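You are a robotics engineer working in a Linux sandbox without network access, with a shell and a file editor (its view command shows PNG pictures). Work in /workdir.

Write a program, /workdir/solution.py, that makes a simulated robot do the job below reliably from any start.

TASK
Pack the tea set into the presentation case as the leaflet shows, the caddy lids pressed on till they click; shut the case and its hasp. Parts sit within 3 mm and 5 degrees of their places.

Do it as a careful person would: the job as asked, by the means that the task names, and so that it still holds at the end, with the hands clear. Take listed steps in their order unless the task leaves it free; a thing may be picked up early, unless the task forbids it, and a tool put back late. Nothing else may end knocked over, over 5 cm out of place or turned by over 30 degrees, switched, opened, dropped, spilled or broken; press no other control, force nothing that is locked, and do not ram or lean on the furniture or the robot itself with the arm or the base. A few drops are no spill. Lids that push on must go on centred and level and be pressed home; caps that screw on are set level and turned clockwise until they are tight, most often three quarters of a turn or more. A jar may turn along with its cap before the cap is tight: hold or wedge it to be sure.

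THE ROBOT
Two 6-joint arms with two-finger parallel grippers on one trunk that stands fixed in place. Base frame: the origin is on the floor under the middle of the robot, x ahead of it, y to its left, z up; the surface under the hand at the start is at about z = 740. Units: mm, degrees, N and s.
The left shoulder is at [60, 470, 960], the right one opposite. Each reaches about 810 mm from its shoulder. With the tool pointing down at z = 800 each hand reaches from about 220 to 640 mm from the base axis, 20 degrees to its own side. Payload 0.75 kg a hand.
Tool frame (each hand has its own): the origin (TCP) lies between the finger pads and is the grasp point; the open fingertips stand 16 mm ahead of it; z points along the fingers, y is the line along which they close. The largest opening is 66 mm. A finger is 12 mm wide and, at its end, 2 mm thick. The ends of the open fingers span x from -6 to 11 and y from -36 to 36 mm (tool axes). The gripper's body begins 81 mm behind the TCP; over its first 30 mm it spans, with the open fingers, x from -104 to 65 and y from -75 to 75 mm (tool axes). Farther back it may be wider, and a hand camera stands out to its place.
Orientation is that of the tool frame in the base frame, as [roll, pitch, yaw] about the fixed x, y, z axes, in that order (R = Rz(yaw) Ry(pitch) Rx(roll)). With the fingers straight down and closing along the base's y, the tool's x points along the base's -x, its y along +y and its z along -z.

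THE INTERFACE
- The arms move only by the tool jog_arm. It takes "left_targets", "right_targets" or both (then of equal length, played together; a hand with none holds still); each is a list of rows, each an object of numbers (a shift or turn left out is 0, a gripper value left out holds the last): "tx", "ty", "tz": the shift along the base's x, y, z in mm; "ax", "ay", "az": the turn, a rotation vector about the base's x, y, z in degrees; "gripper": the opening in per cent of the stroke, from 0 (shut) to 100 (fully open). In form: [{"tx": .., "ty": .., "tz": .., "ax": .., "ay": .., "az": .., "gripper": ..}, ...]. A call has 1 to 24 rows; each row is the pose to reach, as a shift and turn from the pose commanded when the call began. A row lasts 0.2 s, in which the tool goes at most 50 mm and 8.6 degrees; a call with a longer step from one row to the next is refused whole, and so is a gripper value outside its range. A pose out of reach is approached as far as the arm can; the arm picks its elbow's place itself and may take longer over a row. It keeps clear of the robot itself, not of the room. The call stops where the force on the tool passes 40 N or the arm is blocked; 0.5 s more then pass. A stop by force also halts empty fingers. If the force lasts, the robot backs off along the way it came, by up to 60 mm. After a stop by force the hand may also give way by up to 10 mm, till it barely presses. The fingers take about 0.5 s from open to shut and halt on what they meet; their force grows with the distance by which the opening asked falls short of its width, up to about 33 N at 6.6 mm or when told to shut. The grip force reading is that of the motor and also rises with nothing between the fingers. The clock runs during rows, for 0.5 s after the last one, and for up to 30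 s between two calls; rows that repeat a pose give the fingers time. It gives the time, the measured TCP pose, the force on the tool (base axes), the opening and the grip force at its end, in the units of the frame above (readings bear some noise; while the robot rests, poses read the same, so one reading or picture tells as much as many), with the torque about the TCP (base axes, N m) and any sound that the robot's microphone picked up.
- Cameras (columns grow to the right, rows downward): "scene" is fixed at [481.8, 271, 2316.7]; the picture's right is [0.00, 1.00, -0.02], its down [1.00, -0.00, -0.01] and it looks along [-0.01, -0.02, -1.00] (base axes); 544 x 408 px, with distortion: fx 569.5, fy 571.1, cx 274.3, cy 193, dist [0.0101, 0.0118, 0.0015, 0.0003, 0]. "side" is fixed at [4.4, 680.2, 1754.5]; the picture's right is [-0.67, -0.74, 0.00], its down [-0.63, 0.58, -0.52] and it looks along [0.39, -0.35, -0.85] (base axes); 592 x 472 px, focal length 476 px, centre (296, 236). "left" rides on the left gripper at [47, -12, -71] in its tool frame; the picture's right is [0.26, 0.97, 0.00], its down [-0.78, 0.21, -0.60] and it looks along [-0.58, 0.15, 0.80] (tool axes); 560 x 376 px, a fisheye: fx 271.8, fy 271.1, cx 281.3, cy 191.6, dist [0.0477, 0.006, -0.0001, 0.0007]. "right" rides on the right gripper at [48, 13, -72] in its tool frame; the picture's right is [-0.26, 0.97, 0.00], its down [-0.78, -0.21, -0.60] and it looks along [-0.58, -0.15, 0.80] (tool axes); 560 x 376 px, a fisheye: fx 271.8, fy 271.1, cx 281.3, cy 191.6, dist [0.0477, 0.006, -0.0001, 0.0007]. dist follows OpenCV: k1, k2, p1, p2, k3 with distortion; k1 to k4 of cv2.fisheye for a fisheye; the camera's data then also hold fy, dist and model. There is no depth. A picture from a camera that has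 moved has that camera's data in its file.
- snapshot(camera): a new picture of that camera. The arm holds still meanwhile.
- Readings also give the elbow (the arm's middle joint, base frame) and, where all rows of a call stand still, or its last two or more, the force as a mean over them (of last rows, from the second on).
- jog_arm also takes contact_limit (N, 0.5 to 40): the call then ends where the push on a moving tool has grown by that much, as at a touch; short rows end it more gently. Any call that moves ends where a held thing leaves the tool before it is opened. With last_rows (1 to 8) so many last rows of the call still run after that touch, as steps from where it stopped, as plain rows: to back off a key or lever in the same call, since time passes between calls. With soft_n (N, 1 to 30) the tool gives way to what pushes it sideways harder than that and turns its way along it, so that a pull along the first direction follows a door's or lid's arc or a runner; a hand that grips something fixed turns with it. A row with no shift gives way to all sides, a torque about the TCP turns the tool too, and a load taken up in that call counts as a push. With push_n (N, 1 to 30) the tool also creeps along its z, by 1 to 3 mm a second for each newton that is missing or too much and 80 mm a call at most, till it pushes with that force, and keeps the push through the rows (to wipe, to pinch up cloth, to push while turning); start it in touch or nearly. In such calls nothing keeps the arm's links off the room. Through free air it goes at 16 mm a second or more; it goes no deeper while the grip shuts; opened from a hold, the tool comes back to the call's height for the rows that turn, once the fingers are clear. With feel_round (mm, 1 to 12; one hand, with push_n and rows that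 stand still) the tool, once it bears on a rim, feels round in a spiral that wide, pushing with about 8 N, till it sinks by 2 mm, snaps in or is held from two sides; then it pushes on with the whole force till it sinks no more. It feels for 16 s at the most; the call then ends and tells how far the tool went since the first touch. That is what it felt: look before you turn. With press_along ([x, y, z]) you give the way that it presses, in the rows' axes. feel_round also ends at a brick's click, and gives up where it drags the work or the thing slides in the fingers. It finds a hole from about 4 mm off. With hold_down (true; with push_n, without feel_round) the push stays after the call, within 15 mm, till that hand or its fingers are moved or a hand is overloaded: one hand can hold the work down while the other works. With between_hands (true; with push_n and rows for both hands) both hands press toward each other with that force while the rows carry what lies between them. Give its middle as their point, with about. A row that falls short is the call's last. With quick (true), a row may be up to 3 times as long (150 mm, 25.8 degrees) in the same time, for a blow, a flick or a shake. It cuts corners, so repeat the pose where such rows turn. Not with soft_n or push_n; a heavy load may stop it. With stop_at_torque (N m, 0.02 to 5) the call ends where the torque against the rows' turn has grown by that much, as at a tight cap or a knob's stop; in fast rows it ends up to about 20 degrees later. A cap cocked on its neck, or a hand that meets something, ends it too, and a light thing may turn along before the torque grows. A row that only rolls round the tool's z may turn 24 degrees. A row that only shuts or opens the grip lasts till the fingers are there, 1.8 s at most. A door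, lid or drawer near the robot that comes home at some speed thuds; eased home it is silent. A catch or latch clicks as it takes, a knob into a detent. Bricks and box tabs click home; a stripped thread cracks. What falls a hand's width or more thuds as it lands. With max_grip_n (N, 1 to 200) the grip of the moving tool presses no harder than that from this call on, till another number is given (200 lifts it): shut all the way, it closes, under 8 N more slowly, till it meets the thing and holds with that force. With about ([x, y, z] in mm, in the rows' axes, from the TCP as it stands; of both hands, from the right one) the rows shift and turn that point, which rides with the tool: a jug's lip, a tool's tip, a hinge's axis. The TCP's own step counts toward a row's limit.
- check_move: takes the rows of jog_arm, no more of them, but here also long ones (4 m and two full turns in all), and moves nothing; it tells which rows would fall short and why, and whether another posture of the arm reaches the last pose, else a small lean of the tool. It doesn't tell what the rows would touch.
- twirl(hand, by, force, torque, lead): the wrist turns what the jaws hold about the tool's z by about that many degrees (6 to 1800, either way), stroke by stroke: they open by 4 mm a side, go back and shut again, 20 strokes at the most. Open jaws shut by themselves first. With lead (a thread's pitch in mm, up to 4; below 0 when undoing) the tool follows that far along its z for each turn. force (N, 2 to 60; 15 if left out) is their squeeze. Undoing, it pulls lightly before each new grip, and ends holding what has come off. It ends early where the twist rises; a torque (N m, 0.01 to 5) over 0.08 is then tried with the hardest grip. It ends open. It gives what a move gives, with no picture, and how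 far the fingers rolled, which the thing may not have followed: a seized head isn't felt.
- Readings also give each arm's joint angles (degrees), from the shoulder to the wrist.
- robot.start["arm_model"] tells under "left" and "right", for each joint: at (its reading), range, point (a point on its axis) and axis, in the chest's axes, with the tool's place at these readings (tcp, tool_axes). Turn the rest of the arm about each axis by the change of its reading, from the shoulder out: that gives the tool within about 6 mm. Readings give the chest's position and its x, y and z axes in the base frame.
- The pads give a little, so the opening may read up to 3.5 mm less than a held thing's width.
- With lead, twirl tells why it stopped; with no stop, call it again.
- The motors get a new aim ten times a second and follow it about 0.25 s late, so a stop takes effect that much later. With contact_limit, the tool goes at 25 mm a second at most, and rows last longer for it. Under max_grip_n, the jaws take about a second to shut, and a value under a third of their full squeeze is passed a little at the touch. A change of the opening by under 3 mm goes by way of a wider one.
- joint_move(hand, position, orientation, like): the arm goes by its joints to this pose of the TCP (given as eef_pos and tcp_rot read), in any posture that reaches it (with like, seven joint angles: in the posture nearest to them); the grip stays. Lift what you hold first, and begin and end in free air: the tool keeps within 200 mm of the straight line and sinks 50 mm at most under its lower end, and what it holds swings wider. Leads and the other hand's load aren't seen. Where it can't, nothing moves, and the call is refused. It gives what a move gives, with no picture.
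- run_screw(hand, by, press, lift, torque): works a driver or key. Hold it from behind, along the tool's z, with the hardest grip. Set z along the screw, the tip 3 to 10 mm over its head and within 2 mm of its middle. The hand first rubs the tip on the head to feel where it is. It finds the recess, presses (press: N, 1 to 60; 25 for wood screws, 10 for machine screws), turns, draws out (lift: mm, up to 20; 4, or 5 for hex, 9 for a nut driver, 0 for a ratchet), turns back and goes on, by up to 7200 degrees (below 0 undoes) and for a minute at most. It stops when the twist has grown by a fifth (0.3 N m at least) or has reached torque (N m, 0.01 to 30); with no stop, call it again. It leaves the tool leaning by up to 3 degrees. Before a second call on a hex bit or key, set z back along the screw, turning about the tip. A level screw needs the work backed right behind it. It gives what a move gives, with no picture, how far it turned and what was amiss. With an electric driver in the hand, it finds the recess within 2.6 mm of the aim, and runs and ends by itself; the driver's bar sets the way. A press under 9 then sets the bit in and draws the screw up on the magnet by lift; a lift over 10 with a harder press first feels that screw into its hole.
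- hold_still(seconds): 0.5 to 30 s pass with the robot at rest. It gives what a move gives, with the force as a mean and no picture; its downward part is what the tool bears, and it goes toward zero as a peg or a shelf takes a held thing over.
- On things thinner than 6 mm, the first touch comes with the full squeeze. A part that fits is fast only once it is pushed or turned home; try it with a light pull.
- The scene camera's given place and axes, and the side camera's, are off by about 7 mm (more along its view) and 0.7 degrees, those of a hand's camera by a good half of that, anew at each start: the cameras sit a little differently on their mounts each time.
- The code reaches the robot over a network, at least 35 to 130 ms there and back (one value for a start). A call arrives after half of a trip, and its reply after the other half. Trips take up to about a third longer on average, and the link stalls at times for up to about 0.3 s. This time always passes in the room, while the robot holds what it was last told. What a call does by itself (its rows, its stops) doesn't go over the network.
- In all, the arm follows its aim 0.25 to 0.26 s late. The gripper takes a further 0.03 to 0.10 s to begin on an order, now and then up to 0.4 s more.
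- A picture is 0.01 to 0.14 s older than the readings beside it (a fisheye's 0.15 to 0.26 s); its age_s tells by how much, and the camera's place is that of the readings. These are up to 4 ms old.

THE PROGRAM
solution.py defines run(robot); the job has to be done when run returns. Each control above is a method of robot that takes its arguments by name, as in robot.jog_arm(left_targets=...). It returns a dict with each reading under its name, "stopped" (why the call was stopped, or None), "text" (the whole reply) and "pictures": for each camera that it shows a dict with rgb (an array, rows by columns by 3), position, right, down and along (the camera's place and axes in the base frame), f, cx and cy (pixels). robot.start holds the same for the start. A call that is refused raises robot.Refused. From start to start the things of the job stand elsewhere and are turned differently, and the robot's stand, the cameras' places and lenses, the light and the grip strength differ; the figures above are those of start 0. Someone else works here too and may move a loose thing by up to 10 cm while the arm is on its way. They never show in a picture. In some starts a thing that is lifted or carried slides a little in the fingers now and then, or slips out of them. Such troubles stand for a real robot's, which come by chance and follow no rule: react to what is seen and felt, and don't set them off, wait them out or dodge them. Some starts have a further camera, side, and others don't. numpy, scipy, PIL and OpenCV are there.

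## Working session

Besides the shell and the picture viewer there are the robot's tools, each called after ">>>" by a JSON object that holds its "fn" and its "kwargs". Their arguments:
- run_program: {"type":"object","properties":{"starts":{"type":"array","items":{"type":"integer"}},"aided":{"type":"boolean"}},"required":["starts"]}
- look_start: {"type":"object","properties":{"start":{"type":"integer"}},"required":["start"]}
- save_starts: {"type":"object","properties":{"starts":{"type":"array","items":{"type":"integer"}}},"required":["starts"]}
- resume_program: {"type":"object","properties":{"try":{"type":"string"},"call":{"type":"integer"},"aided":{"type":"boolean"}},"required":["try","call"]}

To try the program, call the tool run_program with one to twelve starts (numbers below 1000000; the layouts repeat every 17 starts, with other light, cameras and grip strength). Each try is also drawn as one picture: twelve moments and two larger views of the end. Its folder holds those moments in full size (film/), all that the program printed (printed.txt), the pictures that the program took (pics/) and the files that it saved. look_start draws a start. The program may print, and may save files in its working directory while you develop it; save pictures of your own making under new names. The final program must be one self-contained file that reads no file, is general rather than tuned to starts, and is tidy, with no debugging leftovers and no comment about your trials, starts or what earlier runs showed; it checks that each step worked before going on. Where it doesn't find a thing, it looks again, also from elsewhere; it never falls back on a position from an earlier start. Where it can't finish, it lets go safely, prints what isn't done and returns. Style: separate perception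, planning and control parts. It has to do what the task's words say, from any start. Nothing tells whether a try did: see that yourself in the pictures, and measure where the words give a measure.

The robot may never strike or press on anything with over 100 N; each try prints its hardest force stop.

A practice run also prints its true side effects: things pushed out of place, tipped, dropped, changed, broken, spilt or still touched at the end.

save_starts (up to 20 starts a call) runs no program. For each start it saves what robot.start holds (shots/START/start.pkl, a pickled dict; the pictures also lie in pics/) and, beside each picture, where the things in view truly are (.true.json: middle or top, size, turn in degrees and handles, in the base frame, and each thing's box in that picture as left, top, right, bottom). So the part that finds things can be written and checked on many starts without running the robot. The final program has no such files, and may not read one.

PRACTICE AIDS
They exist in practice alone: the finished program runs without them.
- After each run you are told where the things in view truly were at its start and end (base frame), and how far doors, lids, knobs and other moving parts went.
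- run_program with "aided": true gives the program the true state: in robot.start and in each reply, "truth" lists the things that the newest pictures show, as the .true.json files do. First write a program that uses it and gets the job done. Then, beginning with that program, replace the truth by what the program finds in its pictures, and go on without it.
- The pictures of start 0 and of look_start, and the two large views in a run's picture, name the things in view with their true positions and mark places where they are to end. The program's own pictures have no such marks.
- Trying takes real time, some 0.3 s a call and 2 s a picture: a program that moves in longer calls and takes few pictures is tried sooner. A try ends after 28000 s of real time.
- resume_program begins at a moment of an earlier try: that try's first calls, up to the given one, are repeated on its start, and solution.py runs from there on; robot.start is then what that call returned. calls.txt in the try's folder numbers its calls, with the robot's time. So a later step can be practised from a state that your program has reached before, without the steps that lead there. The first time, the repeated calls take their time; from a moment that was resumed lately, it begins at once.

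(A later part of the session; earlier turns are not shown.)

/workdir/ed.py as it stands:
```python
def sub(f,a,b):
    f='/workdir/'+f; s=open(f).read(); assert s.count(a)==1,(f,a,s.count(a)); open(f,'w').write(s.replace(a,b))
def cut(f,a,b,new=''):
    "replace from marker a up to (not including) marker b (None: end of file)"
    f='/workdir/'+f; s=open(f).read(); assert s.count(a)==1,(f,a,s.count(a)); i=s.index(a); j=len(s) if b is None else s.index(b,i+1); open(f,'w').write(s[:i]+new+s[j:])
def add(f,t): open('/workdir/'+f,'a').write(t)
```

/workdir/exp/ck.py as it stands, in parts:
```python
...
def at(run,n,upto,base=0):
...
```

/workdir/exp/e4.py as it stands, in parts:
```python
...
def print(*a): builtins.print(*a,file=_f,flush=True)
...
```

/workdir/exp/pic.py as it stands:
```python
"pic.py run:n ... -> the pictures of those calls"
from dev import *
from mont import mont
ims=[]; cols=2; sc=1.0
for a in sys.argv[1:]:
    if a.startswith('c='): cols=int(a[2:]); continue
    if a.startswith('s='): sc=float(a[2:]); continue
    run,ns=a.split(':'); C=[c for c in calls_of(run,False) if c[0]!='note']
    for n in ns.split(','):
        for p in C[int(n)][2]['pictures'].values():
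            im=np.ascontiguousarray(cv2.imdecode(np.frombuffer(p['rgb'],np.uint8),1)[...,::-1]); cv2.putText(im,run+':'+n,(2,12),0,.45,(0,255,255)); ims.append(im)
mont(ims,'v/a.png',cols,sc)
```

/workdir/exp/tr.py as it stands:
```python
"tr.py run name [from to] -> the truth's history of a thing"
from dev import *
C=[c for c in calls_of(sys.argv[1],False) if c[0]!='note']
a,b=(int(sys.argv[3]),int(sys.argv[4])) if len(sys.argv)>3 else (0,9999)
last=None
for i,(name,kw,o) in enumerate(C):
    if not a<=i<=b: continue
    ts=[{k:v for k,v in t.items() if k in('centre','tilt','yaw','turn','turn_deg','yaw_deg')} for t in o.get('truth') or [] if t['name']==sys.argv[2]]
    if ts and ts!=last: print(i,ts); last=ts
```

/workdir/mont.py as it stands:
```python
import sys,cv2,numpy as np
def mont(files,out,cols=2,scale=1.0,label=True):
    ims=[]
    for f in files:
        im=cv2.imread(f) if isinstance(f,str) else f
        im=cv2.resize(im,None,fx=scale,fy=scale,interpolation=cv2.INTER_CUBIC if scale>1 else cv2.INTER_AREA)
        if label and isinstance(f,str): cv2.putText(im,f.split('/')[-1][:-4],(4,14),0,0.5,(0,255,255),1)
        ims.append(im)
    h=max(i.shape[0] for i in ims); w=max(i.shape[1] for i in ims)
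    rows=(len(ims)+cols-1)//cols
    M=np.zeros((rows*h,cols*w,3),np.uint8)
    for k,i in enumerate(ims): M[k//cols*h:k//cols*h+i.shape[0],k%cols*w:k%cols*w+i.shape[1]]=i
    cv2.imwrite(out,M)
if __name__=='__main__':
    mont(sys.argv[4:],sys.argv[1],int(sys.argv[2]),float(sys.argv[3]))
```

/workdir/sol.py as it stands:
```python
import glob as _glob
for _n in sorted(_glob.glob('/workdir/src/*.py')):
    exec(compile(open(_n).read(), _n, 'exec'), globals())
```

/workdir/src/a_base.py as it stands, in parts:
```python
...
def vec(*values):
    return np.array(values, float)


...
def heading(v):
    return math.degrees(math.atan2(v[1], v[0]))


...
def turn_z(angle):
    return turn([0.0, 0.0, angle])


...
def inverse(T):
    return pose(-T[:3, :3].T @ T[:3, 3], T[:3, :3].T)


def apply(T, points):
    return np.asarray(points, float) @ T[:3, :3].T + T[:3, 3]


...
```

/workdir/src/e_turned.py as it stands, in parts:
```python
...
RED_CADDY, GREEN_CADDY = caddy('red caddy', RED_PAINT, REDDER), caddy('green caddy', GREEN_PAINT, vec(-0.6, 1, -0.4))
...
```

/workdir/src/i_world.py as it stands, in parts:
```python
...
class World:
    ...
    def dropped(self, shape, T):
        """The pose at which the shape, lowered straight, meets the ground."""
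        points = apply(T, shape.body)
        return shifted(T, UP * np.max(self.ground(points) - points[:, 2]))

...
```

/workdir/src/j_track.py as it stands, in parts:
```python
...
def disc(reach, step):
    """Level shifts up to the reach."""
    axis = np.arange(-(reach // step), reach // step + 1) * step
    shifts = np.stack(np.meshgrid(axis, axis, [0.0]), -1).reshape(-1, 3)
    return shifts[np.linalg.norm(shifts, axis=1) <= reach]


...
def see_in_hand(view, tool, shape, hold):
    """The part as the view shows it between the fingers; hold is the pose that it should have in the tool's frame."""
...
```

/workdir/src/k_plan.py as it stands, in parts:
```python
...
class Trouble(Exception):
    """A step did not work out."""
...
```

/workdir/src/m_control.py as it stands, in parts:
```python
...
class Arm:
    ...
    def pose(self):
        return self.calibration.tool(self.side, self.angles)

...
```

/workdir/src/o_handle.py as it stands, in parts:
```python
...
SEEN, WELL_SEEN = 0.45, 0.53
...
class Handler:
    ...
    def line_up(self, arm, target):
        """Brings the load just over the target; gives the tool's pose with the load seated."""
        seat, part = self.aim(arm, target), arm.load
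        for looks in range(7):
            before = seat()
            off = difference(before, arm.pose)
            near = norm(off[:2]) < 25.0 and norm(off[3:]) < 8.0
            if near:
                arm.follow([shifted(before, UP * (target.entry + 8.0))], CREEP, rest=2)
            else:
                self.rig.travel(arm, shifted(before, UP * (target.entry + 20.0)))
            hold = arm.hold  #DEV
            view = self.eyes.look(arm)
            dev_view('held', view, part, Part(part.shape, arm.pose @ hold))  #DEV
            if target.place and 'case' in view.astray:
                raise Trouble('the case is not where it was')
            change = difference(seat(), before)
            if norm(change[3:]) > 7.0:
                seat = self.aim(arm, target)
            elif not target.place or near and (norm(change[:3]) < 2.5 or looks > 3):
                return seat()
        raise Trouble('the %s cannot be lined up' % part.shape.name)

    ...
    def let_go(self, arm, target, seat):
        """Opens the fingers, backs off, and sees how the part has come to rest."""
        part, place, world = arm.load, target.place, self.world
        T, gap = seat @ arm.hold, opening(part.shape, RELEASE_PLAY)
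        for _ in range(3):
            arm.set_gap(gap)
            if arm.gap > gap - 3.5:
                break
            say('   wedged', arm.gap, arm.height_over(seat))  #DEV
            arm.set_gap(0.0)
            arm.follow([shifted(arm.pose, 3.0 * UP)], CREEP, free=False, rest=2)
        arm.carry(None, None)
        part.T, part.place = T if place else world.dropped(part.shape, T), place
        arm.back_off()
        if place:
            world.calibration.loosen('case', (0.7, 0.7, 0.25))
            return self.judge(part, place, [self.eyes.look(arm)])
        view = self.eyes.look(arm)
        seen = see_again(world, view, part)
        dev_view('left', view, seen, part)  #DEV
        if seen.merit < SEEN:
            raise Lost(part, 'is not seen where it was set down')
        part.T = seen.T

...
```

```bash
cd /workdir; grep -h -B1 "lifted gap" runs/040_start7[257]/log.txt | grep -v "^--" | paste - - | awk '{print $(NF-8),$(NF-7),$(NF-6),$(NF-5),$(NF-4),$(NF-2),$NF}' | sort -k4 | awk '{k=int($4); n[k]++; if(n[k]<4) print}' | head -40; grep -n -B14 -A8 "not seen where" runs/040_start77/log.txt | cut -c1-190 | head -90
```

```text
gap 12.1 width 13.0 lifted 12.1 11.1
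gap 12.2 width 13.0 lifted 12.2 10.4
gap 12.5 width 13.0 lifted 12.5 10.5
gap 23.4 width 24.2 lifted 23.4 11.2
gap 23.4 width 24.2 lifted 23.4 9.2
gap 23.5 width 24.2 lifted 23.5 10.1
gap 40.1 width 41.93636363636364 lifted 40.1 32.7
gap 40.2 width 41.93636363636364 lifted 40.2 32.4
gap 40.3 width 41.93636363636364 lifted 40.3 30.8
gap 41.6 width 42.62900763358778 lifted 41.6 33.1
gap 41.6 width 42.62900763358778 lifted 41.6 33.5
gap 41.8 width 42.62900763358778 lifted 41.8 30.9
gap 43.5 width 45.82608695652174 lifted 43.5 12.7
gap 43.9 width 45.82608695652174 lifted 43.9 6.7
gap 44.9 width 45.82608695652174 lifted 45.0 7.4
gap 47.3 width 49.6 lifted 47.3 9.8
gap 47.6 width 49.6 lifted 47.5 9.6
gap 47.4 width 49.6 lifted 47.7 6.7
gap 49.8 width 51.48451443569554 lifted 49.8 18.7
gap 50.4 width 51.48451443569554 lifted 50.4 18.1
gap 51.3 width 51.48451443569554 lifted 51.3 18.9
gap 53.8 width 55.6 lifted 54.1 6.9
gap 53.8 width 55.6 lifted 54.1 7.0
gap 54.9 width 55.6 lifted 55.2 7.3
gap 53.4 width 56.07121212121213 lifted 53.4 9.3
gap 53.8 width 56.07121212121213 lifted 53.8 11.0
gap 54.3 width 56.07121212121213 lifted 54.3 9.9
gap 59.6 width 59.45 lifted 59.6 18.5
gap 59.6 width 59.45 lifted 59.6 19.3
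gap 59.6 width 59.45 lifted 59.6 20.1
131-   judged [ 1.   0.7 -0.1] tilt 0.3 turned 0.0 aside 1.2 raised 0.0 astride 0.0
132-== checkpoint 258 packing the green caddy t 439.0 cpu 51
133- leg green caddy left risk 0.58 lean 0 tilt 0 [313.4   3.1 740. ]
134-   hover #261 green caddy merit 0.73 d [-0.8 -0.6  0.   0.  -0.  -0. ] tilt 0.0 {'l': '31/34'} 
135-   hover #263 green caddy merit 0.74 d [ 0.4  0.   0.6 -0.   0.  -0.2] tilt 0.0 {'l': '25/26'} 
136-   reached [-2.4  0.3 -1.7]
137-   grip [-0.8 -0.  -0.3] gap 40.5 width 41.93636363636364
138-   lifted gap 40.5 force 32.7
139-   put risk 0.06
140-   held #271 green caddy merit 0.40 d [ 0. -0.  0. -0.  0. -0.] tilt 0.4 {'c': '146/160'} 
141-   above [-0.9 -1.4  1. ] stop 0.0
142-   lowered [-0.3 -2.6  2.3] aim 0.0
143-   lowered [-0.5 -2.3  0.6] aim -2.3
144-   left #277 green caddy merit 0.23 d [-0.5 -0.5 -0.1  0.  -0.  -0. ] tilt 0.0 {'c': '192/198', 'l': '22/23', 'r': '9/13'} 
145:!! trouble: the green caddy is not seen where it was set down 
146-   case seen [(85872, 100.0)]
147-  stock [('green caddy', np.float64(0.73), array([293.,  23., 760.]), 90)] unsure 0 spots 0 missing []
148-== checkpoint 312 packing the green caddy t 525.4 cpu 60
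149- leg green caddy right risk 0.63 lean 34 tilt 90 [345.1 155.2 746.4]
150-   hover #314 green caddy merit 0.69 d [ 0.6  1.6 -0.5  0.   0.1  0.5] tilt 90.5 {'c': '67/70', 'l': '60/62'} 
151-   hover #316 green caddy merit 0.72 d [ 0.  -0.4  0.2  0.   0.  -0.1] tilt 90.6 {'c': '53/57', 'l': '58/59'} 
152-   reached [ 0.2 -1.   0.8]
153-   grip [ 0.2 -1.1  1.2] gap 40.5 width 41.93636363636364
154-   lifted gap 40.5 force 33.1
155-   put risk 0.42
156-   held #324 green caddy merit 0.79 d [ 0.5 -0.3  1.1 -0.4 -0.6  0.5] tilt 18.1 {'l': '33/35'} 
157-   above [-1.1  0.4  0.3] stop 0.0
158-   lowered [-0.7  0.6  0.4] aim 0.0
159-   left #329 green caddy merit 0.18 d [-13.8  -0.2   0.2  -3.1   1.4   0. ] tilt 21.4 {'c': '26/32', 'l': '41/44'} 
160:!! trouble: the green caddy is not seen where it was set down 
161-   case seen [(85232, 100.0)]
162-  stock [('green caddy', np.float64(0.84), array([341., 148., 769.]), 0)] unsure 0 spots 0 missing []
163-== checkpoint 364 packing the green caddy t 634.4 cpu 87
164- leg green caddy right risk 0.66 lean 30 tilt 0 final
165-   hover #367 green caddy merit 0.75 d [ 0.3  0.2 -0.5  0.  -0.  -0. ] tilt 0.0 {'c': '66/69', 'l': '52/57'} 
166-   hover #369 green caddy merit 0.74 d [ 0.   0.2 -0.2  0.  -0.   0. ] tilt 0.0 {'c': '53/58', 'l': '48/51'} 
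167-   reached [-0.9  0.2 -0.7]
168-   grip [-1.5  1.   0.5] gap 40.4 width 41.93636363636364
```

```bash
cd /workdir; ./py exp/tr.py 040_start77 "green caddy" 258 335 | head -30; ./py exp/pic.py c=3 040_start77:263,271,277,324,329; cat src/j_track.py
```

```text
258 [{'centre': [595.0, 372.0, 777.0], 'yaw': -44.0, 'tilt': 0}]
268 [{'centre': [595.0, 373.0, 777.0], 'yaw': -44.0, 'tilt': 0}]
269 [{'centre': [594.0, 374.0, 800.0], 'yaw': -44.0, 'tilt': 0}]
270 [{'centre': [303.0, 15.0, 775.0], 'yaw': -106.0, 'tilt': 53}]
272 [{'centre': [302.0, 17.0, 768.0], 'yaw': -124.0, 'tilt': 75}]
273 [{'centre': [303.0, 17.0, 767.0], 'yaw': -127.0, 'tilt': 77}]
274 [{'centre': [303.0, 17.0, 766.0], 'yaw': -130.0, 'tilt': 79}]
275 [{'centre': [305.0, 24.0, 761.0], 'yaw': -146.0, 'tilt': 90}]
276 [{'centre': [299.0, 19.0, 761.0], 'yaw': -146.0, 'tilt': 90}]
320 [{'centre': [300.0, 21.0, 761.0], 'yaw': -145.0, 'tilt': 90}]
321 [{'centre': [301.0, 21.0, 784.0], 'yaw': -145.0, 'tilt': 90}]
322 [{'centre': [348.0, 112.0, 851.0], 'yaw': 100.0, 'tilt': 59}]
323 [{'centre': [356.0, 161.0, 794.0], 'yaw': 35.0, 'tilt': 18}]
325 [{'centre': [354.0, 161.0, 777.0], 'yaw': 35.0, 'tilt': 18}]
326 [{'centre': [355.0, 161.0, 774.0], 'yaw': 34.0, 'tilt': 18}]
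327 [{'centre': [347.0, 144.0, 769.0], 'yaw': 38.0, 'tilt': 0}]


# ======================================================================
# Perception: a known part in one close view
# ======================================================================

SEATED, ASKEW = spread(3, 3, 0.6, 1.2, 1.2, 6), spread(4, 4, 3, 5, 5, 6)


def disc(reach, step):
    """Level shifts up to the reach."""
    axis = np.arange(-(reach // step), reach // step + 1) * step
    shifts = np.stack(np.meshgrid(axis, axis, [0.0]), -1).reshape(-1, 3)
    return shifts[np.linalg.norm(shifts, axis=1) <= reach]


def trimmed(part, sights):
    """The part; the teapot turned a little, till its spout and its handle cover what is least tinted in the pictures."""
    def merit(angle):
        total, T = -0.17 * abs(angle), part.T @ pose(R=turn_z(angle))
        for view, hidden in sights:
            edges = TEAPOT.tubes(apply(inverse(T), view.eye)).placed(T)
            uv = view.project(edges.point + vec(-1.2, 1.2)[:, None, None] * edges.outward)
            level = np.log(sample(view.image, uv) + 3)
            inner, outer = np.minimum(np.linalg.norm(level[..., ::2] - level[..., 1:2], axis=-1), 0.45)
            total += (outer - inner) @ (sample(hidden, uv, 1, cv2.INTER_NEAREST) == 0).all(0)
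        return total

    if part.shape is TEAPOT:
        part.T = part.T @ pose(R=turn_z(max(range(-20, 21), key=merit)))
    return part


def see_again(world, view, part, reach=14.0):
    """The part as the view shows it, within reach of where it was and resting as it did."""
    shape, shifts = part.shape, disc(reach, 1.5)
    sights = [(view, world.hidden_at(view, part.middle, [part]))]
    turns = [0.0] if shape is not SCOOP and abs(part.T[2, 2]) > 0.9 else [0.0, -9.0, 9.0]
    prior = spread(8, 8, 0.7, 0.02, 0.02, 10) if abs(part.T[2, 2]) > 0.9999 else LYING_TILTED
    starts = [(part.T, prior)]
    for angle in turns:
        T = turned_about(part.T, part.middle, turn_z(angle))
        starts.append((shifted(T, shifts[contrast(shape.core, T, sights, shifts).argmax()]), prior))
    return trimmed(best_rest(shape, starts, sights), sights)


def see_packed(world, views, part, place):
    """The part as the views show it: seated at its place, unless they bear out much better that it is caught above it."""
    sights = [(view, world.hidden_at(view, part.top, [part] + world.beneath(place))) for view in views]
    seated, shifts = world.seated(part, place), disc(6.0, 1.5)
    backdrop = CHINA if part.shape in (POT_LID, SIEVE) else 0

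    def fitted(lift, prior, search):
        shape, T = Sunk(part.shape, place.sunk + 1.0 - lift if place.sunk else -1.0, backdrop), shifted(seated, UP * lift)
        if search:
            T = shifted(T, shifts[contrast(shape, T, sights, shifts).argmax()])
        seen = best_rest(shape, [(T, prior)], sights)
        return Part(part.shape, seen.T, seen.merit)

    fits = [fitted(0.0, SEATED, False), fitted(0.0, SEATED, True)]
    fits += [fitted(lift, ASKEW, lift > 0) for lift in np.linspace(0.0, place.entry, 2 + int(place.entry / 9.0))]
    handicaps = [0.0, 0.04] + [0.13] * (len(fits) - 2)
    best = fits[np.argmax([fit.merit - handicap for fit, handicap in zip(fits, handicaps)])]
    if place.base and not has_its_top(best, views):
        best.merit = 0.0
    return trimmed(best, sights)


def has_its_top(part, views):
    """Whether the middle of a round part's top is of its material, which tells it from the rim of what would bear it."""
    shape = part.shape
    points = apply(part.T, Edges.circle(UP * (shape.height - 3.0), 0.5 * shape.profile[-1, 0], ANY_CHANGE, 12).point)
    shares = [view.holds(view.project(points), shape.skins[-1]).mean() for view in views if view.shows(points).all()]
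    return max(shares, default=1.0) > 0.2


def see_in_hand(view, tool, shape, hold):
    """The part as the view shows it between the fingers; hold is the pose that it should have in the tool's frame."""
    T, sights = tool @ hold, [(view, view.hidden)]
    pad = apply(T, UP * shape.grip[0])
    at_pad = np.kron(np.eye(2), tool[:3, :3].T)
    at_pad[:3, 3:] = tool[:3, :3].T @ np.radians(np.cross(np.eye(3), pad - T[:3, 3])).T
    prior = at_pad.T @ spread(2, 0.6, 2, 2, 5, 3) @ at_pad
    best = Part(shape, T, 0.4)
    for shift, reaches in ((0.0, ()), (2.0, ()), (-2.0, ()), (0.0, (14, 10))):
        fit = refine(shape.outline, sights, shifted(T, shift * T[:3, 2]), prior, reaches + (6, 4, 3, 2), T)
        if fit.support > best.merit + 0.02 * (abs(shift) + len(reaches)):
            best = Part(shape, fit.T, fit.support)
    shifts, least = disc(9.0, 1.5)[:, [0, 2, 1]] @ tool[:3, :3].T, best.merit + 0.15
    for angle in sorted(range(-84, 85, 12), key=abs):
        if best.merit > SURE:
            break
        start = turned_about(T, pad, turn(angle * tool[:3, 1]))
        start = shifted(start, shifts[contrast(shape, start, sights, shifts).argmax()])
        fit = refine(shape.outline, sights, start, prior, (9, 6, 4, 3, 2))
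        if fit.support > max(best.merit, least):
            best = Part(shape, fit.T, fit.support)
    return trimmed(best, sights)


def see_hasp(world, view):
    """The hasp's angle as the view shows it, and its shift from where it should be; or None."""
    brass = np.uint8((view.image @ np.float32(YELLOWER) > 0.2 * view.image[..., 1] + 2.0) & (view.hidden == 0))
    contours = cv2.findContours(brass, cv2.RETR_EXTERNAL, cv2.CHAIN_APPROX_SIMPLE)[0]
    patches = [np.float32(cv2.convexHull(contour)[:, 0]) for contour in contours if cv2.contourArea(contour) > 300]
    best = (0.5, None)
    for angle in range(-40, 91, 2):
        corners = apply(world.case @ hasp_pose(world.lid_angle, angle), HASP_PLATE)
        plate, middle = np.float32(view.project(corners)), corners.mean(0)
        for patch in patches:
            here, there = centroid(plate), centroid(patch)
            shift = (view.rays(there) - view.rays(here)) * norm(middle - view.eye)
            common = cv2.intersectConvexConvex(plate + np.float32(there - here), patch)[0]
            merit = common / (cv2.contourArea(plate) + cv2.contourArea(patch) - common) - 0.02 * norm(shift)
            if merit > best[0]:
                best = (merit, (angle, shift))
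    say('   hasp', best)  #DEV
    return best[1]


def centroid(polygon):
    moments = cv2.moments(polygon)
    return vec(moments['m10'], moments['m01']) / (moments['m00'] + 1e-9)
```

View /workdir/v/a.png

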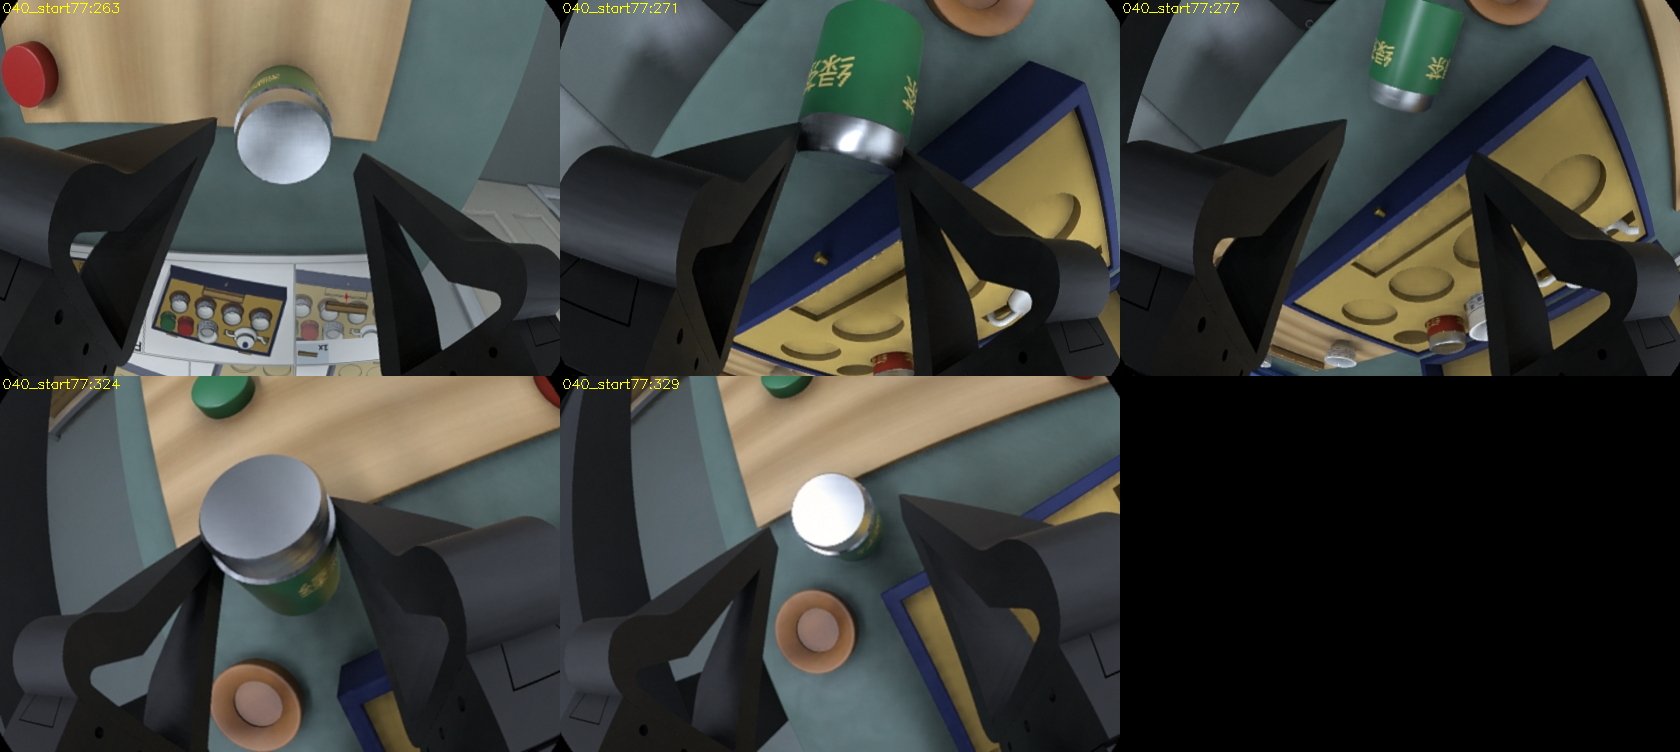

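```bash
cd /workdir; python3 - <<'E'
from ed import *
sub('src/j_track.py',"disc(9.0, 1.5)[:, [0, 2, 1]]","disc(18.0, 1.8)[:, [0, 2, 1]]")
sub('src/o_handle.py',"""        part.T, part.place = T if place else world.dropped(part.shape, T), place
""","""        if not place:
            T = world.dropped(part.shape, pose(T[:3, 3], turn_z(heading(T[:3, 0]))) if T[2, 2] > 0.8 else T)
        part.T, part.place = T, place
""")
E
cat > exp/t11.py <<'E'
from ck import *
job,views,_=at('040_start77',258,270); rig=job.rig; arm=rig.arms[0]
p=[p for p in rig.world.parts if p.shape is GREEN_CADDY][0]
j2,v2,_=at('040_start77',258,271); v=v2[-1]; a2=j2.rig.arms[0]
# hold as at the grip
j3,_,_=at('040_start77',258,268); hold=inverse(j3.rig.arms[0].pose)@p.T
t=time.time(); s=see_in_hand(v,a2.pose,GREEN_CADDY,hold); print(time.time()-t,s.merit,s.middle,s.tilt,GREEN_CADDY.grip,GREEN_CADDY.height, apply(inverse(s.T),apply(a2.pose,vec(2,0,GREEN_CADDY.grip[1]))))
E
./py exp/t11.py; cat src/m_control.py
```

```text
0.5277895927429199 0.4 [311.4   2.5 788.1] 0.37134744779150625 (37.0, 8.0) 58.0 [-1.2 -0.7 37.3]

# ======================================================================
# Control: moving a soft arm accurately
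# ======================================================================

ROW_KEYS = ('tx', 'ty', 'tz', 'ax', 'ay', 'az')
CREEP = (10.0, 4.0)


class Drive:
    """A Kalman filter on how an arm trails its command: by gravity, by a dead band against its motion, and by a drift.

    The commanded pose itself is never read, so a shift of it and a turn about its own axes are estimated too.
    """
    OFFSET, SAG, BAND, DRIFT = (slice(i, i + 6) for i in range(0, 24, 6))
    NOISE, WANDER = vec(0.12, 0.1, 0.12, 0.14, 0.15, 0.2), vec(0.05, 0.14, 0.12, 0.1, 0.1, 0.08)

    def __init__(self, linkage, angles):
        self.linkage = linkage
        self.x = np.r_[np.zeros(6), 0, -0.8, -0.55, -0.4, -0.2, 0, 0.11, 0.68, 0.43, 0.09, 0.12, 0.18, np.zeros(6)]
        self.P = np.diag(np.r_[np.zeros(6), 0, 0.12, 0.15, 0.6, 0.5, 0, 0.03, 0.08, 0.06, 0.04, 0.04, 0.05, self.WANDER] ** 2)
        self.command = None
        self.restart(angles)

    def restart(self, angles):
        """Guesses the command afresh from where the arm rests."""
        self.command = self.linkage.tool(angles + self.lag(angles, 0.0))
        self.P[self.OFFSET], self.P[:, self.OFFSET] = 0.0, 0.0
        self.P[self.OFFSET, self.OFFSET] = np.diag(vec(3.0, 3.0, 4.0, 0.8, 0.8, 0.4) ** 2)

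    def terms(self, angles, lead):
        """The factors of the sags, the dead bands and the drifts in the joints' lags; lead is from -1 to 1."""
        loads = self.linkage.loads(angles)
        return loads, lead * (1 + vec(0, 0.8, 0.3, 0, 0, 0) * (np.abs(loads) - 1)), np.ones_like(loads)

    def lag(self, angles, lead):
        return sum(term * self.x[block] for term, block in zip(self.terms(angles, lead), (self.SAG, self.BAND, self.DRIFT)))

    def wander(self, travel):
        keep = 0.97 * math.exp(-travel / 40.0)
        self.x[self.DRIFT] *= keep
        self.P[self.DRIFT] *= keep
        self.P[:, self.DRIFT] *= keep
        self.P[self.DRIFT, self.DRIFT] += np.diag(self.WANDER ** 2 * (1 - keep ** 2))

    def _offset(self, step):
        return pose(self.command[:3, 3] + step[:3], self.command[:3, :3] @ turn(step[3:]))

    def learn(self, angles, lead, slid):
        """Takes in where the joints that slid came to rest."""
        aims = self.linkage.solve(np.array([self._offset(step) for step in np.vstack([np.zeros(6), 0.01 * np.eye(6)])]))[0]
        H = np.hstack([(aims[0] - aims[1:]).T / 0.01] + [np.diag(term) for term in self.terms(angles, lead)])[slid]
        surprise = (aims[0] - angles - self.lag(angles, lead))[slid]
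        S = H @ self.P @ H.T + np.diag(self.NOISE[slid] ** 2)
        S *= max(1.0, surprise @ np.linalg.solve(S, surprise) / 20.0)
        gain = self.P @ H.T @ np.linalg.inv(S)
        self.x += gain @ surprise
        self.P -= gain @ H @ self.P
        self.command = self._offset(self.x[self.OFFSET])
        self.x[self.OFFSET] = 0.0


class Arm:
    """Takes a tool to true poses."""

    def __init__(self, robot, side, calibration):
        self.robot, self.side, self.calibration = robot, side, calibration
        self.linkage = calibration.linkages[side]
        self.load, self.hold, self.clicked = None, None, False
        self.shunned = []  # poses to which it has failed to get
        self.take(robot.start)
        self.drive = Drive(self.linkage, self.angles)

    def take(self, reading):
        self.angles = self.linkage.solve(read_pose(reading, self.side))[0]
        self.gap = reading[self.side + '_finger_gap']
        self.force = np.array(reading[self.side + '_force'], float)  #DEV
        self.calibration.travel(self.side, self.angles)
        self.carry(self.load, self.hold)

    def carry(self, part, hold):
        """From now on the part, if any, rides with the tool, at the pose hold in its frame."""
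        self.load, self.hold = part, hold
        if part:
            part.T = self.pose @ hold

    def balls(self, gap=0.0):
        """The hand, with the fingers at least so wide, and its load, as balls in the tool's frame."""
        balls = hand_balls(max(self.gap, gap))
        if self.load:
            points = apply(self.hold, np.vstack(self.load.shape.hulls))
            balls = np.vstack([balls, np.c_[points, np.zeros(len(points))]])
        return balls

    @property
    def pose(self):
        return self.calibration.tool(self.side, self.angles)

    def send(self, commands, **options):
        """Plays commanded poses; gap sets the fingers' opening (mm) from the first row on."""
        gap = options.pop('gap', None)
        extra = {} if gap is None else {'gripper': float(np.clip(100.0 * gap / FULL_GAP, 0.0, 100.0))}
        commands = [T for a, b in zip([self.drive.command] + commands, commands) for T in between(a, b, 48.0, 8.3)]
        for first in range(0, len(commands), 24):
            chunk, begin = commands[first:first + 24], self.angles
            rows = [dict(zip(ROW_KEYS, difference(T, self.drive.command).tolist()), **extra) for T in chunk]
            try:
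                reply = self.robot.jog_arm(**{self.side + '_targets': rows}, **options)
            except self.robot.Refused as refusal:
                raise Trouble('a move was refused: %s' % refusal)
            self.take(reply)
            self.clicked |= any(sound in (reply.get('heard') or '') for sound in ('snap', 'click'))
            self.drive.command = chunk[-1]
            self.drive.wander(norm(self.angles - begin))
            if reply['stopped'] or 'out of reach' in reply['text']:
                self.drive.restart(self.angles)
            if reply['stopped']:
                break
        if self.load and gap is None and self.gap < self.load.shape.width - 7.0:
            raise Lost(self.load, 'has slipped out of the fingers')
        return reply

    def follow(self, path, pace=(36.0, 7.0), free=True, rest=1, **options):
        """Moves through true poses. Only a free move, which touches nothing, tells how the joints trail."""
        path = [T for a, b in zip([self.pose] + list(path), path) for T in between(a, b, *pace)]
        goals = self.calibration.angles_for(self.side, np.array(path))[0]
        begin, leads = self.angles, [np.zeros(6)]
        for step in np.diff(np.vstack([begin, goals]), axis=0):
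            leads.append(np.clip(leads[-1] + 14.0 * step, -1.0, 1.0))
        aims = np.clip(goals + self.drive.lag(goals, np.array(leads[1:])), *(self.linkage.limits + [0.2, -0.2]).T)
        commands = list(self.linkage.tool(aims))
        reply = self.send(commands + commands[-1:] * rest, **options)
        slid = (np.abs(leads[-1]) > 0.95) & (np.abs(self.angles - begin) > 0.06)
        if free and not reply['stopped'] and 'out of reach' not in reply['text'] and slid.any():
            self.drive.learn(self.angles, leads[-1], slid)
        return reply

    def miss(self, T, point=(0.0, 0.0, 0.0)):
        """How far a point of the tool is from where it is with the tool at T."""
        return apply(self.pose, point) - apply(T, point)

    def height_over(self, seat):
        """How far the load's foot is above where it is with the tool at the seat."""
        return self.miss(seat, self.hold[:3, 3])[2]

    def settle(self, T, tolerance, point=(0.0, 0.0, 0.0), tries=4):
        """Corrects the pose till the point is within the tolerance, or twice that in height."""
        for _ in range(tries):
            if norm(self.miss(T, point) * vec(1, 1, 0.5)) < tolerance:
                break
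            self.follow([T], rest=2)
        return norm(self.miss(T, point) * vec(1, 1, 0.5))

    def reach_in(self, goal, clear):
        """Lines up so far clear of a pose and creeps to it along the tool's axis; tells whether it got there."""
        self.settle(backed_off(goal, clear), 1.5)
        self.follow([goal], CREEP, rest=2)
        say('   reached', self.miss(goal))  #DEV
        arrived = norm(self.miss(goal)) < 7.0 and self.settle(goal, 1.6, tries=2) < 3.5
        self.relax()
        return arrived

    def relax(self):
        """Takes the strain off the joints, so that the tool neither presses nor creeps on."""
        self.follow([self.pose], free=False)

    def descend(self, seat, height):
        """Lowers the load toward a height over its seat; gives the height to which it has got."""
        self.follow([shifted(seat, UP * height)], (4.0, 4.0) if self.height_over(seat) < height + 14.0 else CREEP,
                    free=False, rest=2)
        say('   lowered', self.miss(seat, self.hold[:3, 3]), 'aim %.1f' % height)  #DEV
        return self.height_over(seat)

    def back_off(self, distance=HOVER):
        self.follow([backed_off(self.pose, min(20.0, distance)), backed_off(self.pose, distance)], (20.0, 6.0), rest=2)

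    def set_gap(self, gap, **options):
        return self.send([self.drive.command], gap=gap, **options)
```

```bash
cd /workdir; grep -h "held #" runs/03[1-9]*/log.txt runs/040*/log.txt | sed 's/.*held #[0-9]* //; s/ d \[.*//' | awk '{m=$NF; $NF=""; n[$0]++; if(m<0.405)a[$0]++; if(m<0.5)b[$0]++; if(m<0.6)c[$0]++} END{for(k in n) print k,n[k],a[k]+0,b[k]+0,c[k]+0}'; grep  "held #.*merit 0.4[0-4]" runs/03[1-9]*/log.txt runs/040*/log.txt | cut -c1-130 | head -40
```

```text
scoop merit  51 0 0 0
green lid merit  60 0 0 0
cup merit  221 0 0 2
red lid merit  57 0 0 0
green caddy merit  65 1 1 1
sieve merit  52 0 0 0
teapot lid merit  75 0 0 1
infuser merit  54 0 0 0
red caddy merit  62 0 1 3
teapot merit  101 6 43 44
saucer merit  215 0 0 0
pitcher merit  59 1 1 1
runs/031_start16/log.txt:   held #113 pitcher merit 0.40 d [ 0.  0.  0. -0. -0. -0.] tilt 0.2 {'c': '55/67', 'l': '19/21', 'r': '0
runs/040_start71/log.txt:   held #103 teapot merit 0.44 d [ 0.2  0.4  0.2  0.7 -0.3 -0.4] tilt 1.0 {'c': '86/99', 'l': '16/17'} 
runs/040_start71/log.txt:   held #162 teapot merit 0.40 d [-0.  -0.   0.   0.1  0.   2. ] tilt 1.4 {'l': '30/32'} 
runs/040_start71/log.txt:   held #182 teapot merit 0.43 d [-0.9  0.4 -0.4  0.3  1.5  3.4] tilt 1.2 {'c': '86/98', 'l': '18/20'} 
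runs/040_start71/log.txt:   held #184 teapot merit 0.42 d [-0.2 -0.3 -0.4 -0.6  0.5  0.3] tilt 0.7 {'c': '87/97', 'l': '11/13'} 
runs/040_start71/log.txt:   held #195 teapot merit 0.44 d [-0.5 -0.4 -0.1 -0.8  1.   0.3] tilt 1.1 {'c': '85/94', 'l': '12/14'} 
runs/040_start71/log.txt:   held #203 teapot merit 0.42 d [ 0.5 -0.7  0.5 -0.7 -0.5  1.1] tilt 1.5 {'c': '79/88', 'l': '14/15'} 
runs/040_start71/log.txt:   held #211 teapot merit 0.41 d [  0.2  -0.4   0.2  -0.3  -0.4 -12. ] tilt 0.8 {'c': '84/93', 'l': '15/1
runs/040_start71/log.txt:   held #213 teapot merit 0.42 d [ 0.7  0.3 -0.5  0.4 -1.3  0.3] tilt 1.3 {'c': '99/112', 'l': '16/17'} 
runs/040_start71/log.txt:   held #215 teapot merit 0.43 d [ 0.6 -0.2  0.2 -0.1 -0.8 -1. ] tilt 0.7 {'c': '91/102', 'l': '14/15'} 
runs/040_start71/log.txt:   held #223 teapot merit 0.43 d [ 0.6  0.4  0.1  0.8 -0.3 -0.2] tilt 1.0 {'c': '95/106', 'l': '13/14'} 
runs/040_start71/log.txt:   held #232 teapot merit 0.43 d [ 0.   0.3 -0.1  0.4  0.  -1.1] tilt 0.5 {'c': '104/115', 'l': '13/14'} 
runs/040_start71/log.txt:   held #246 teapot merit 0.40 d [0. 0. 0. 0. 0. 1.] tilt 1.1 {'l': '32/34'} 
runs/040_start71/log.txt:   held #262 teapot merit 0.40 d [ 0. -0.  0.  0. -0. -6.] tilt 0.2 {'c': '92/103', 'l': '19/21'} 
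runs/040_start71/log.txt:   held #264 teapot merit 0.43 d [ 0.7 -0.1  0.8  0.  -0.7 -0.4] tilt 0.7 {'c': '90/101', 'l': '14/15'} 
runs/040_start71/log.txt:   held #275 teapot merit 0.42 d [ 0.1  0.1  0.3  0.3  0.  -0.1] tilt 0.4 {'c': '92/104', 'l': '13/14'} 
runs/040_start71/log.txt:   held #283 teapot merit 0.44 d [ 0.1  0.2  0.5  0.4 -0.1  0. ] tilt 0.5 {'c': '96/107', 'l': '13/14'} 
runs/040_start71/log.txt:   held #305 teapot merit 0.44 d [-0.4  0.3  0.9  0.6 -0.2  0.9] tilt 0.8 {'c': '94/109', 'l': '10/11'} 
runs/040_start71/log.txt:   held #320 teapot merit 0.40 d [ 0.  0.  0.  0. -0.  1.] tilt 0.8 {'l': '30/32'} 
runs/040_start71/log.txt:   held #340 teapot merit 0.42 d [-0.4 -0.   0.1 -0.2  0.8 -9.7] tilt 0.8 {'c': '88/99', 'l': '13/15'} 
runs/040_start71/log.txt:   held #342 teapot merit 0.44 d [-0.1  0.5  0.2  1.2  0.2  0.4] tilt 1.4 {'c': '102/114', 'l': '16/18'} 
runs/040_start71/log.txt:   held #373 teapot merit 0.41 d [-0.2 -0.  -0.2  0.   0.3  0.1] tilt 0.2 {'c': '98/111', 'l': '7/8'} 
runs/040_start71/log.txt:   held #391 teapot merit 0.44 d [ 0.  -0.3 -0.1 -0.1  0.1  0.1] tilt 0.3 {'c': '99/111', 'l': '6/7'} 
runs/040_start71/log.txt:   held #406 teapot merit 0.40 d [-0. -0. -0. -0.  0.  0.] tilt 0.4 {'l': '24/26'} 
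runs/040_start71/log.txt:   held #432 teapot merit 0.43 d [ 1.1 -1.2  0.5 -1.4 -1.7  1.5] tilt 2.0 {'c': '83/97', 'l': '20/21'} 
runs/040_start71/log.txt:   held #479 teapot merit 0.40 d [ 0. -0. -0.  0.  0.  3.] tilt 0.4 {'l': '31/32'} 
runs/040_start77/log.txt:   held #271 green caddy merit 0.40 d [ 0. -0.  0. -0.  0. -0.] tilt 0.4 {'c': '146/160'} 
```

```bash
cd /workdir; python3 - <<'E'
from ed import *
sub('src/o_handle.py',"""                raise Trouble('the case is not where it was')
            change =""","""                raise Trouble('the case is not where it was')
            if target.place and part.merit < SEEN:
                raise Trouble('the %s does not sit in the fingers as it should' % part.shape.name)
            change =""")
E
cat exp/e13.py; ./build exp/rec.py exp/wrap.py exp/e13.py; time ./py exp/mock.py haul 16 2>&1 | tail -5
```

```text
_stock = Rig.take_stock
def take_stock(self):
    _DEV['stock'] = _DEV.get('stock', 0) + 1
    if _DEV['stock'] > 7: raise SystemError('too many surveys')
    _stock(self)
Rig.take_stock = take_stock
def run(robot):
    robot, job = dev_begin(robot)
    job = job or Job(robot)
    job.rig.vain_eyes = getattr(job.rig, 'vain_eyes', [])
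    try:
        job.work()
        print('DONE')
    except Trouble as e:
        print('FAILED', e); checkpoint(job, 'giving up'); _DEV['stock'] = 0
        job.give_up(e)
    except SystemError as e:
        print('FAILED', e)
    checkpoint(job, 'end')
    print('calls', robot.n, 'cpu %.0f' % time.process_time(), 'case', job.world.case[:2, 3], heading(job.world.case[:3, 0]), 'missing', [s.name for s in job.world.missing()])
3663 solution.py
!! operands could not be broadcast together with shapes (0,) (100,1,3) 
checking the parts: operands could not be broadcast together with shapes (0,) (100,1,3) 
!! operands could not be broadcast together with shapes (0,) (100,1,3) 
FAILED checking the parts has failed
calls 31 cpu 7
real	0m10.522s
user	0m8.878s
sys	0m1.171s
```

```bash
cd /workdir; cat exp/mock.py; ./py exp/mock.py 16 3 2>&1 | tail -5
```

```text
"planning-level dry run: perfect arms, perception stubbed"
import sys,types
from mk import *
import sol
G=vars(sol)
class Mock:
    class Refused(Exception): pass
    def __init__(s,rig,start):
        s.rig=rig; s.start=start; s.n=0; s.t=0; s.snaps=0
        s.T={a.side:a.linkage.tool(a.angles) for a in rig.arms}; s.gap={a.side:66. for a in rig.arms}; s.last=s.reply()
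        for a in rig.arms: a.drive.command=s.T[a.side]; a.robot=s; a.drive.x[:]=0; a.drive.learn=lambda *a:None; a.drive.restart=lambda *a:None
        rig.robot=rig.eyes.robot=s
    def note(s,*a,**k): pass
    def reply(s):
        o=dict(stopped=None,text='',time_s=s.t)
        for k,T in s.T.items(): o.update({k+'_eef_pos':T[:3,3].copy(),k+'_tcp_rot':Rotation.from_matrix(T[:3,:3]).as_euler('xyz',degrees=True),k+'_finger_gap':s.gap[k],k+'_force':[0,0,0],k+'_finger_force':0.})
        s.last=o; return o
    def jog_arm(s,**k):
        s.n+=1
        for side in SIDES:
            rows=k.get(side+'_targets')
            if rows:
                assert len(rows)<=24; s.t+=.2*len(rows)+.5; r=rows[-1]; s.T[side]=moved(s.T[side],np.array([r.get(x,0) for x in ROW_KEYS]))
                if 'gripper' in r:
                    s.gap0=s.gap[side]; s.gap[side]=r['gripper']*.66
                    if r['gripper']==0 and 'max_grip_n' in k:
                        arm=s.rig.arms[side=='right']; p=min(s.rig.world.parts,key=lambda p:norm(p.middle-arm.pose[:3,3]))
                        s.gap[side]=26 if s.rig.world.lid_touched else p.shape.width-1 if k['max_grip_n']<100 else s.gap0-14
        o=s.reply()
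        o['heard']='snap' if s.n%2==0 else None
        return o
    def hold_still(s,**k): return s.reply()
    def snapshot(s,camera):
        s.n+=1; s.snaps+=1; p=dict(s.start['pictures'][camera])
        if camera!='scene':
            C=s.T[camera]@s.rig.calibration.base[camera]; p.update(position=C[:3,3],right=C[:3,0],down=C[:3,1],along=C[:3,2])
        return dict(s.reply(),pictures={camera:p})
DEEP='deep' in sys.argv
def stub(name,f):
    orig=G[name]
    def g(*a,**k):
        if DEEP: orig(*a,**k)
        return f(*a,**k)
    G[name]=g
stub('see_again',lambda w,v,p,*a,**k:Part(p.shape,w.dropped(p.shape,pose(p.T[:3,3],turn_onto(p.T[:3,2],UP)@p.T[:3,:3])) if 1<p.tilt<22 and getattr(p,'touched',0) else p.T,.9))
stub('see_packed',lambda w,v,p,*a,**k:Part(p.shape,p.T,.9))
def _ih(v,tool,shape,hold): return Part(shape,tool@hold,.9)
stub('see_in_hand',_ih)
_carry=Arm.carry
def carry(s,p,h):
    if p: p.touched=1
    _carry(s,p,h)
Arm.carry=carry
def locate(s,v): v.support={}; v.astray=[]; v.anchor=s.world.case
Eyes.locate=locate
VERB='v' in sys.argv
G['say']=lambda *a:print(*a) if VERB or not str(a[0]).startswith('  ') else None
G['dev_trouble']=lambda e:(print('!!',e),isinstance(e,Trouble) or __import__('traceback').print_exc())
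G['dev_view']=G['checkpoint']=G['dev_note']=G['dev_snap']=lambda *a,**k:None
def _hasp(w,v):
    w.looks=getattr(w,'looks',0)+1; return (5,np.zeros(3)) if w.looks<3 else (90,np.zeros(3))
G['see_hasp']=_hasp
def mock_rig(i):
    rig,D=rig_of(i); return rig,Mock(rig,next(calls_of(RUNS[i]))[2])

def stock(s): raise SystemExit('stock wanted: '+str([x.name for x in s.world.missing()]))
Rig.take_stock=stock
def bearings(s):
    for a in s.arms: s.park(a)
Rig.get_bearings=bearings
def mock_job(i):
    rig,m=mock_rig(i); rig.world.unknown=[]; rig.world.lid_touched=rig.world.hasp_shut=False; job=Job.__new__(Job); job.rig=rig; job.world=rig.world; job.handler=Handler(rig); job.inspected=False; return job,m
if __name__=='__main__':
    for i in [int(a) for a in sys.argv[1:] if a.isdigit()]:
        job,m=mock_job(i); t0=time.process_time(); print('=====',i,job.world.case[:2,3],job.world.middle[:2])
        if 'haul' in sys.argv: G['PLACES']=[]
        try: job.work()
        except (Trouble,SystemExit) as e: print('FAILED',e)
        print('calls',m.n,'cpu %.0f'%(time.process_time()-t0),flush=True)
 leg cup 4 right risk 0.51 lean 34 tilt 64 final
 leg scoop right risk 0.69 lean 4 tilt 6 final
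 lid left lean 80 40
 hasp left lean 42
calls 511 cpu 49
```

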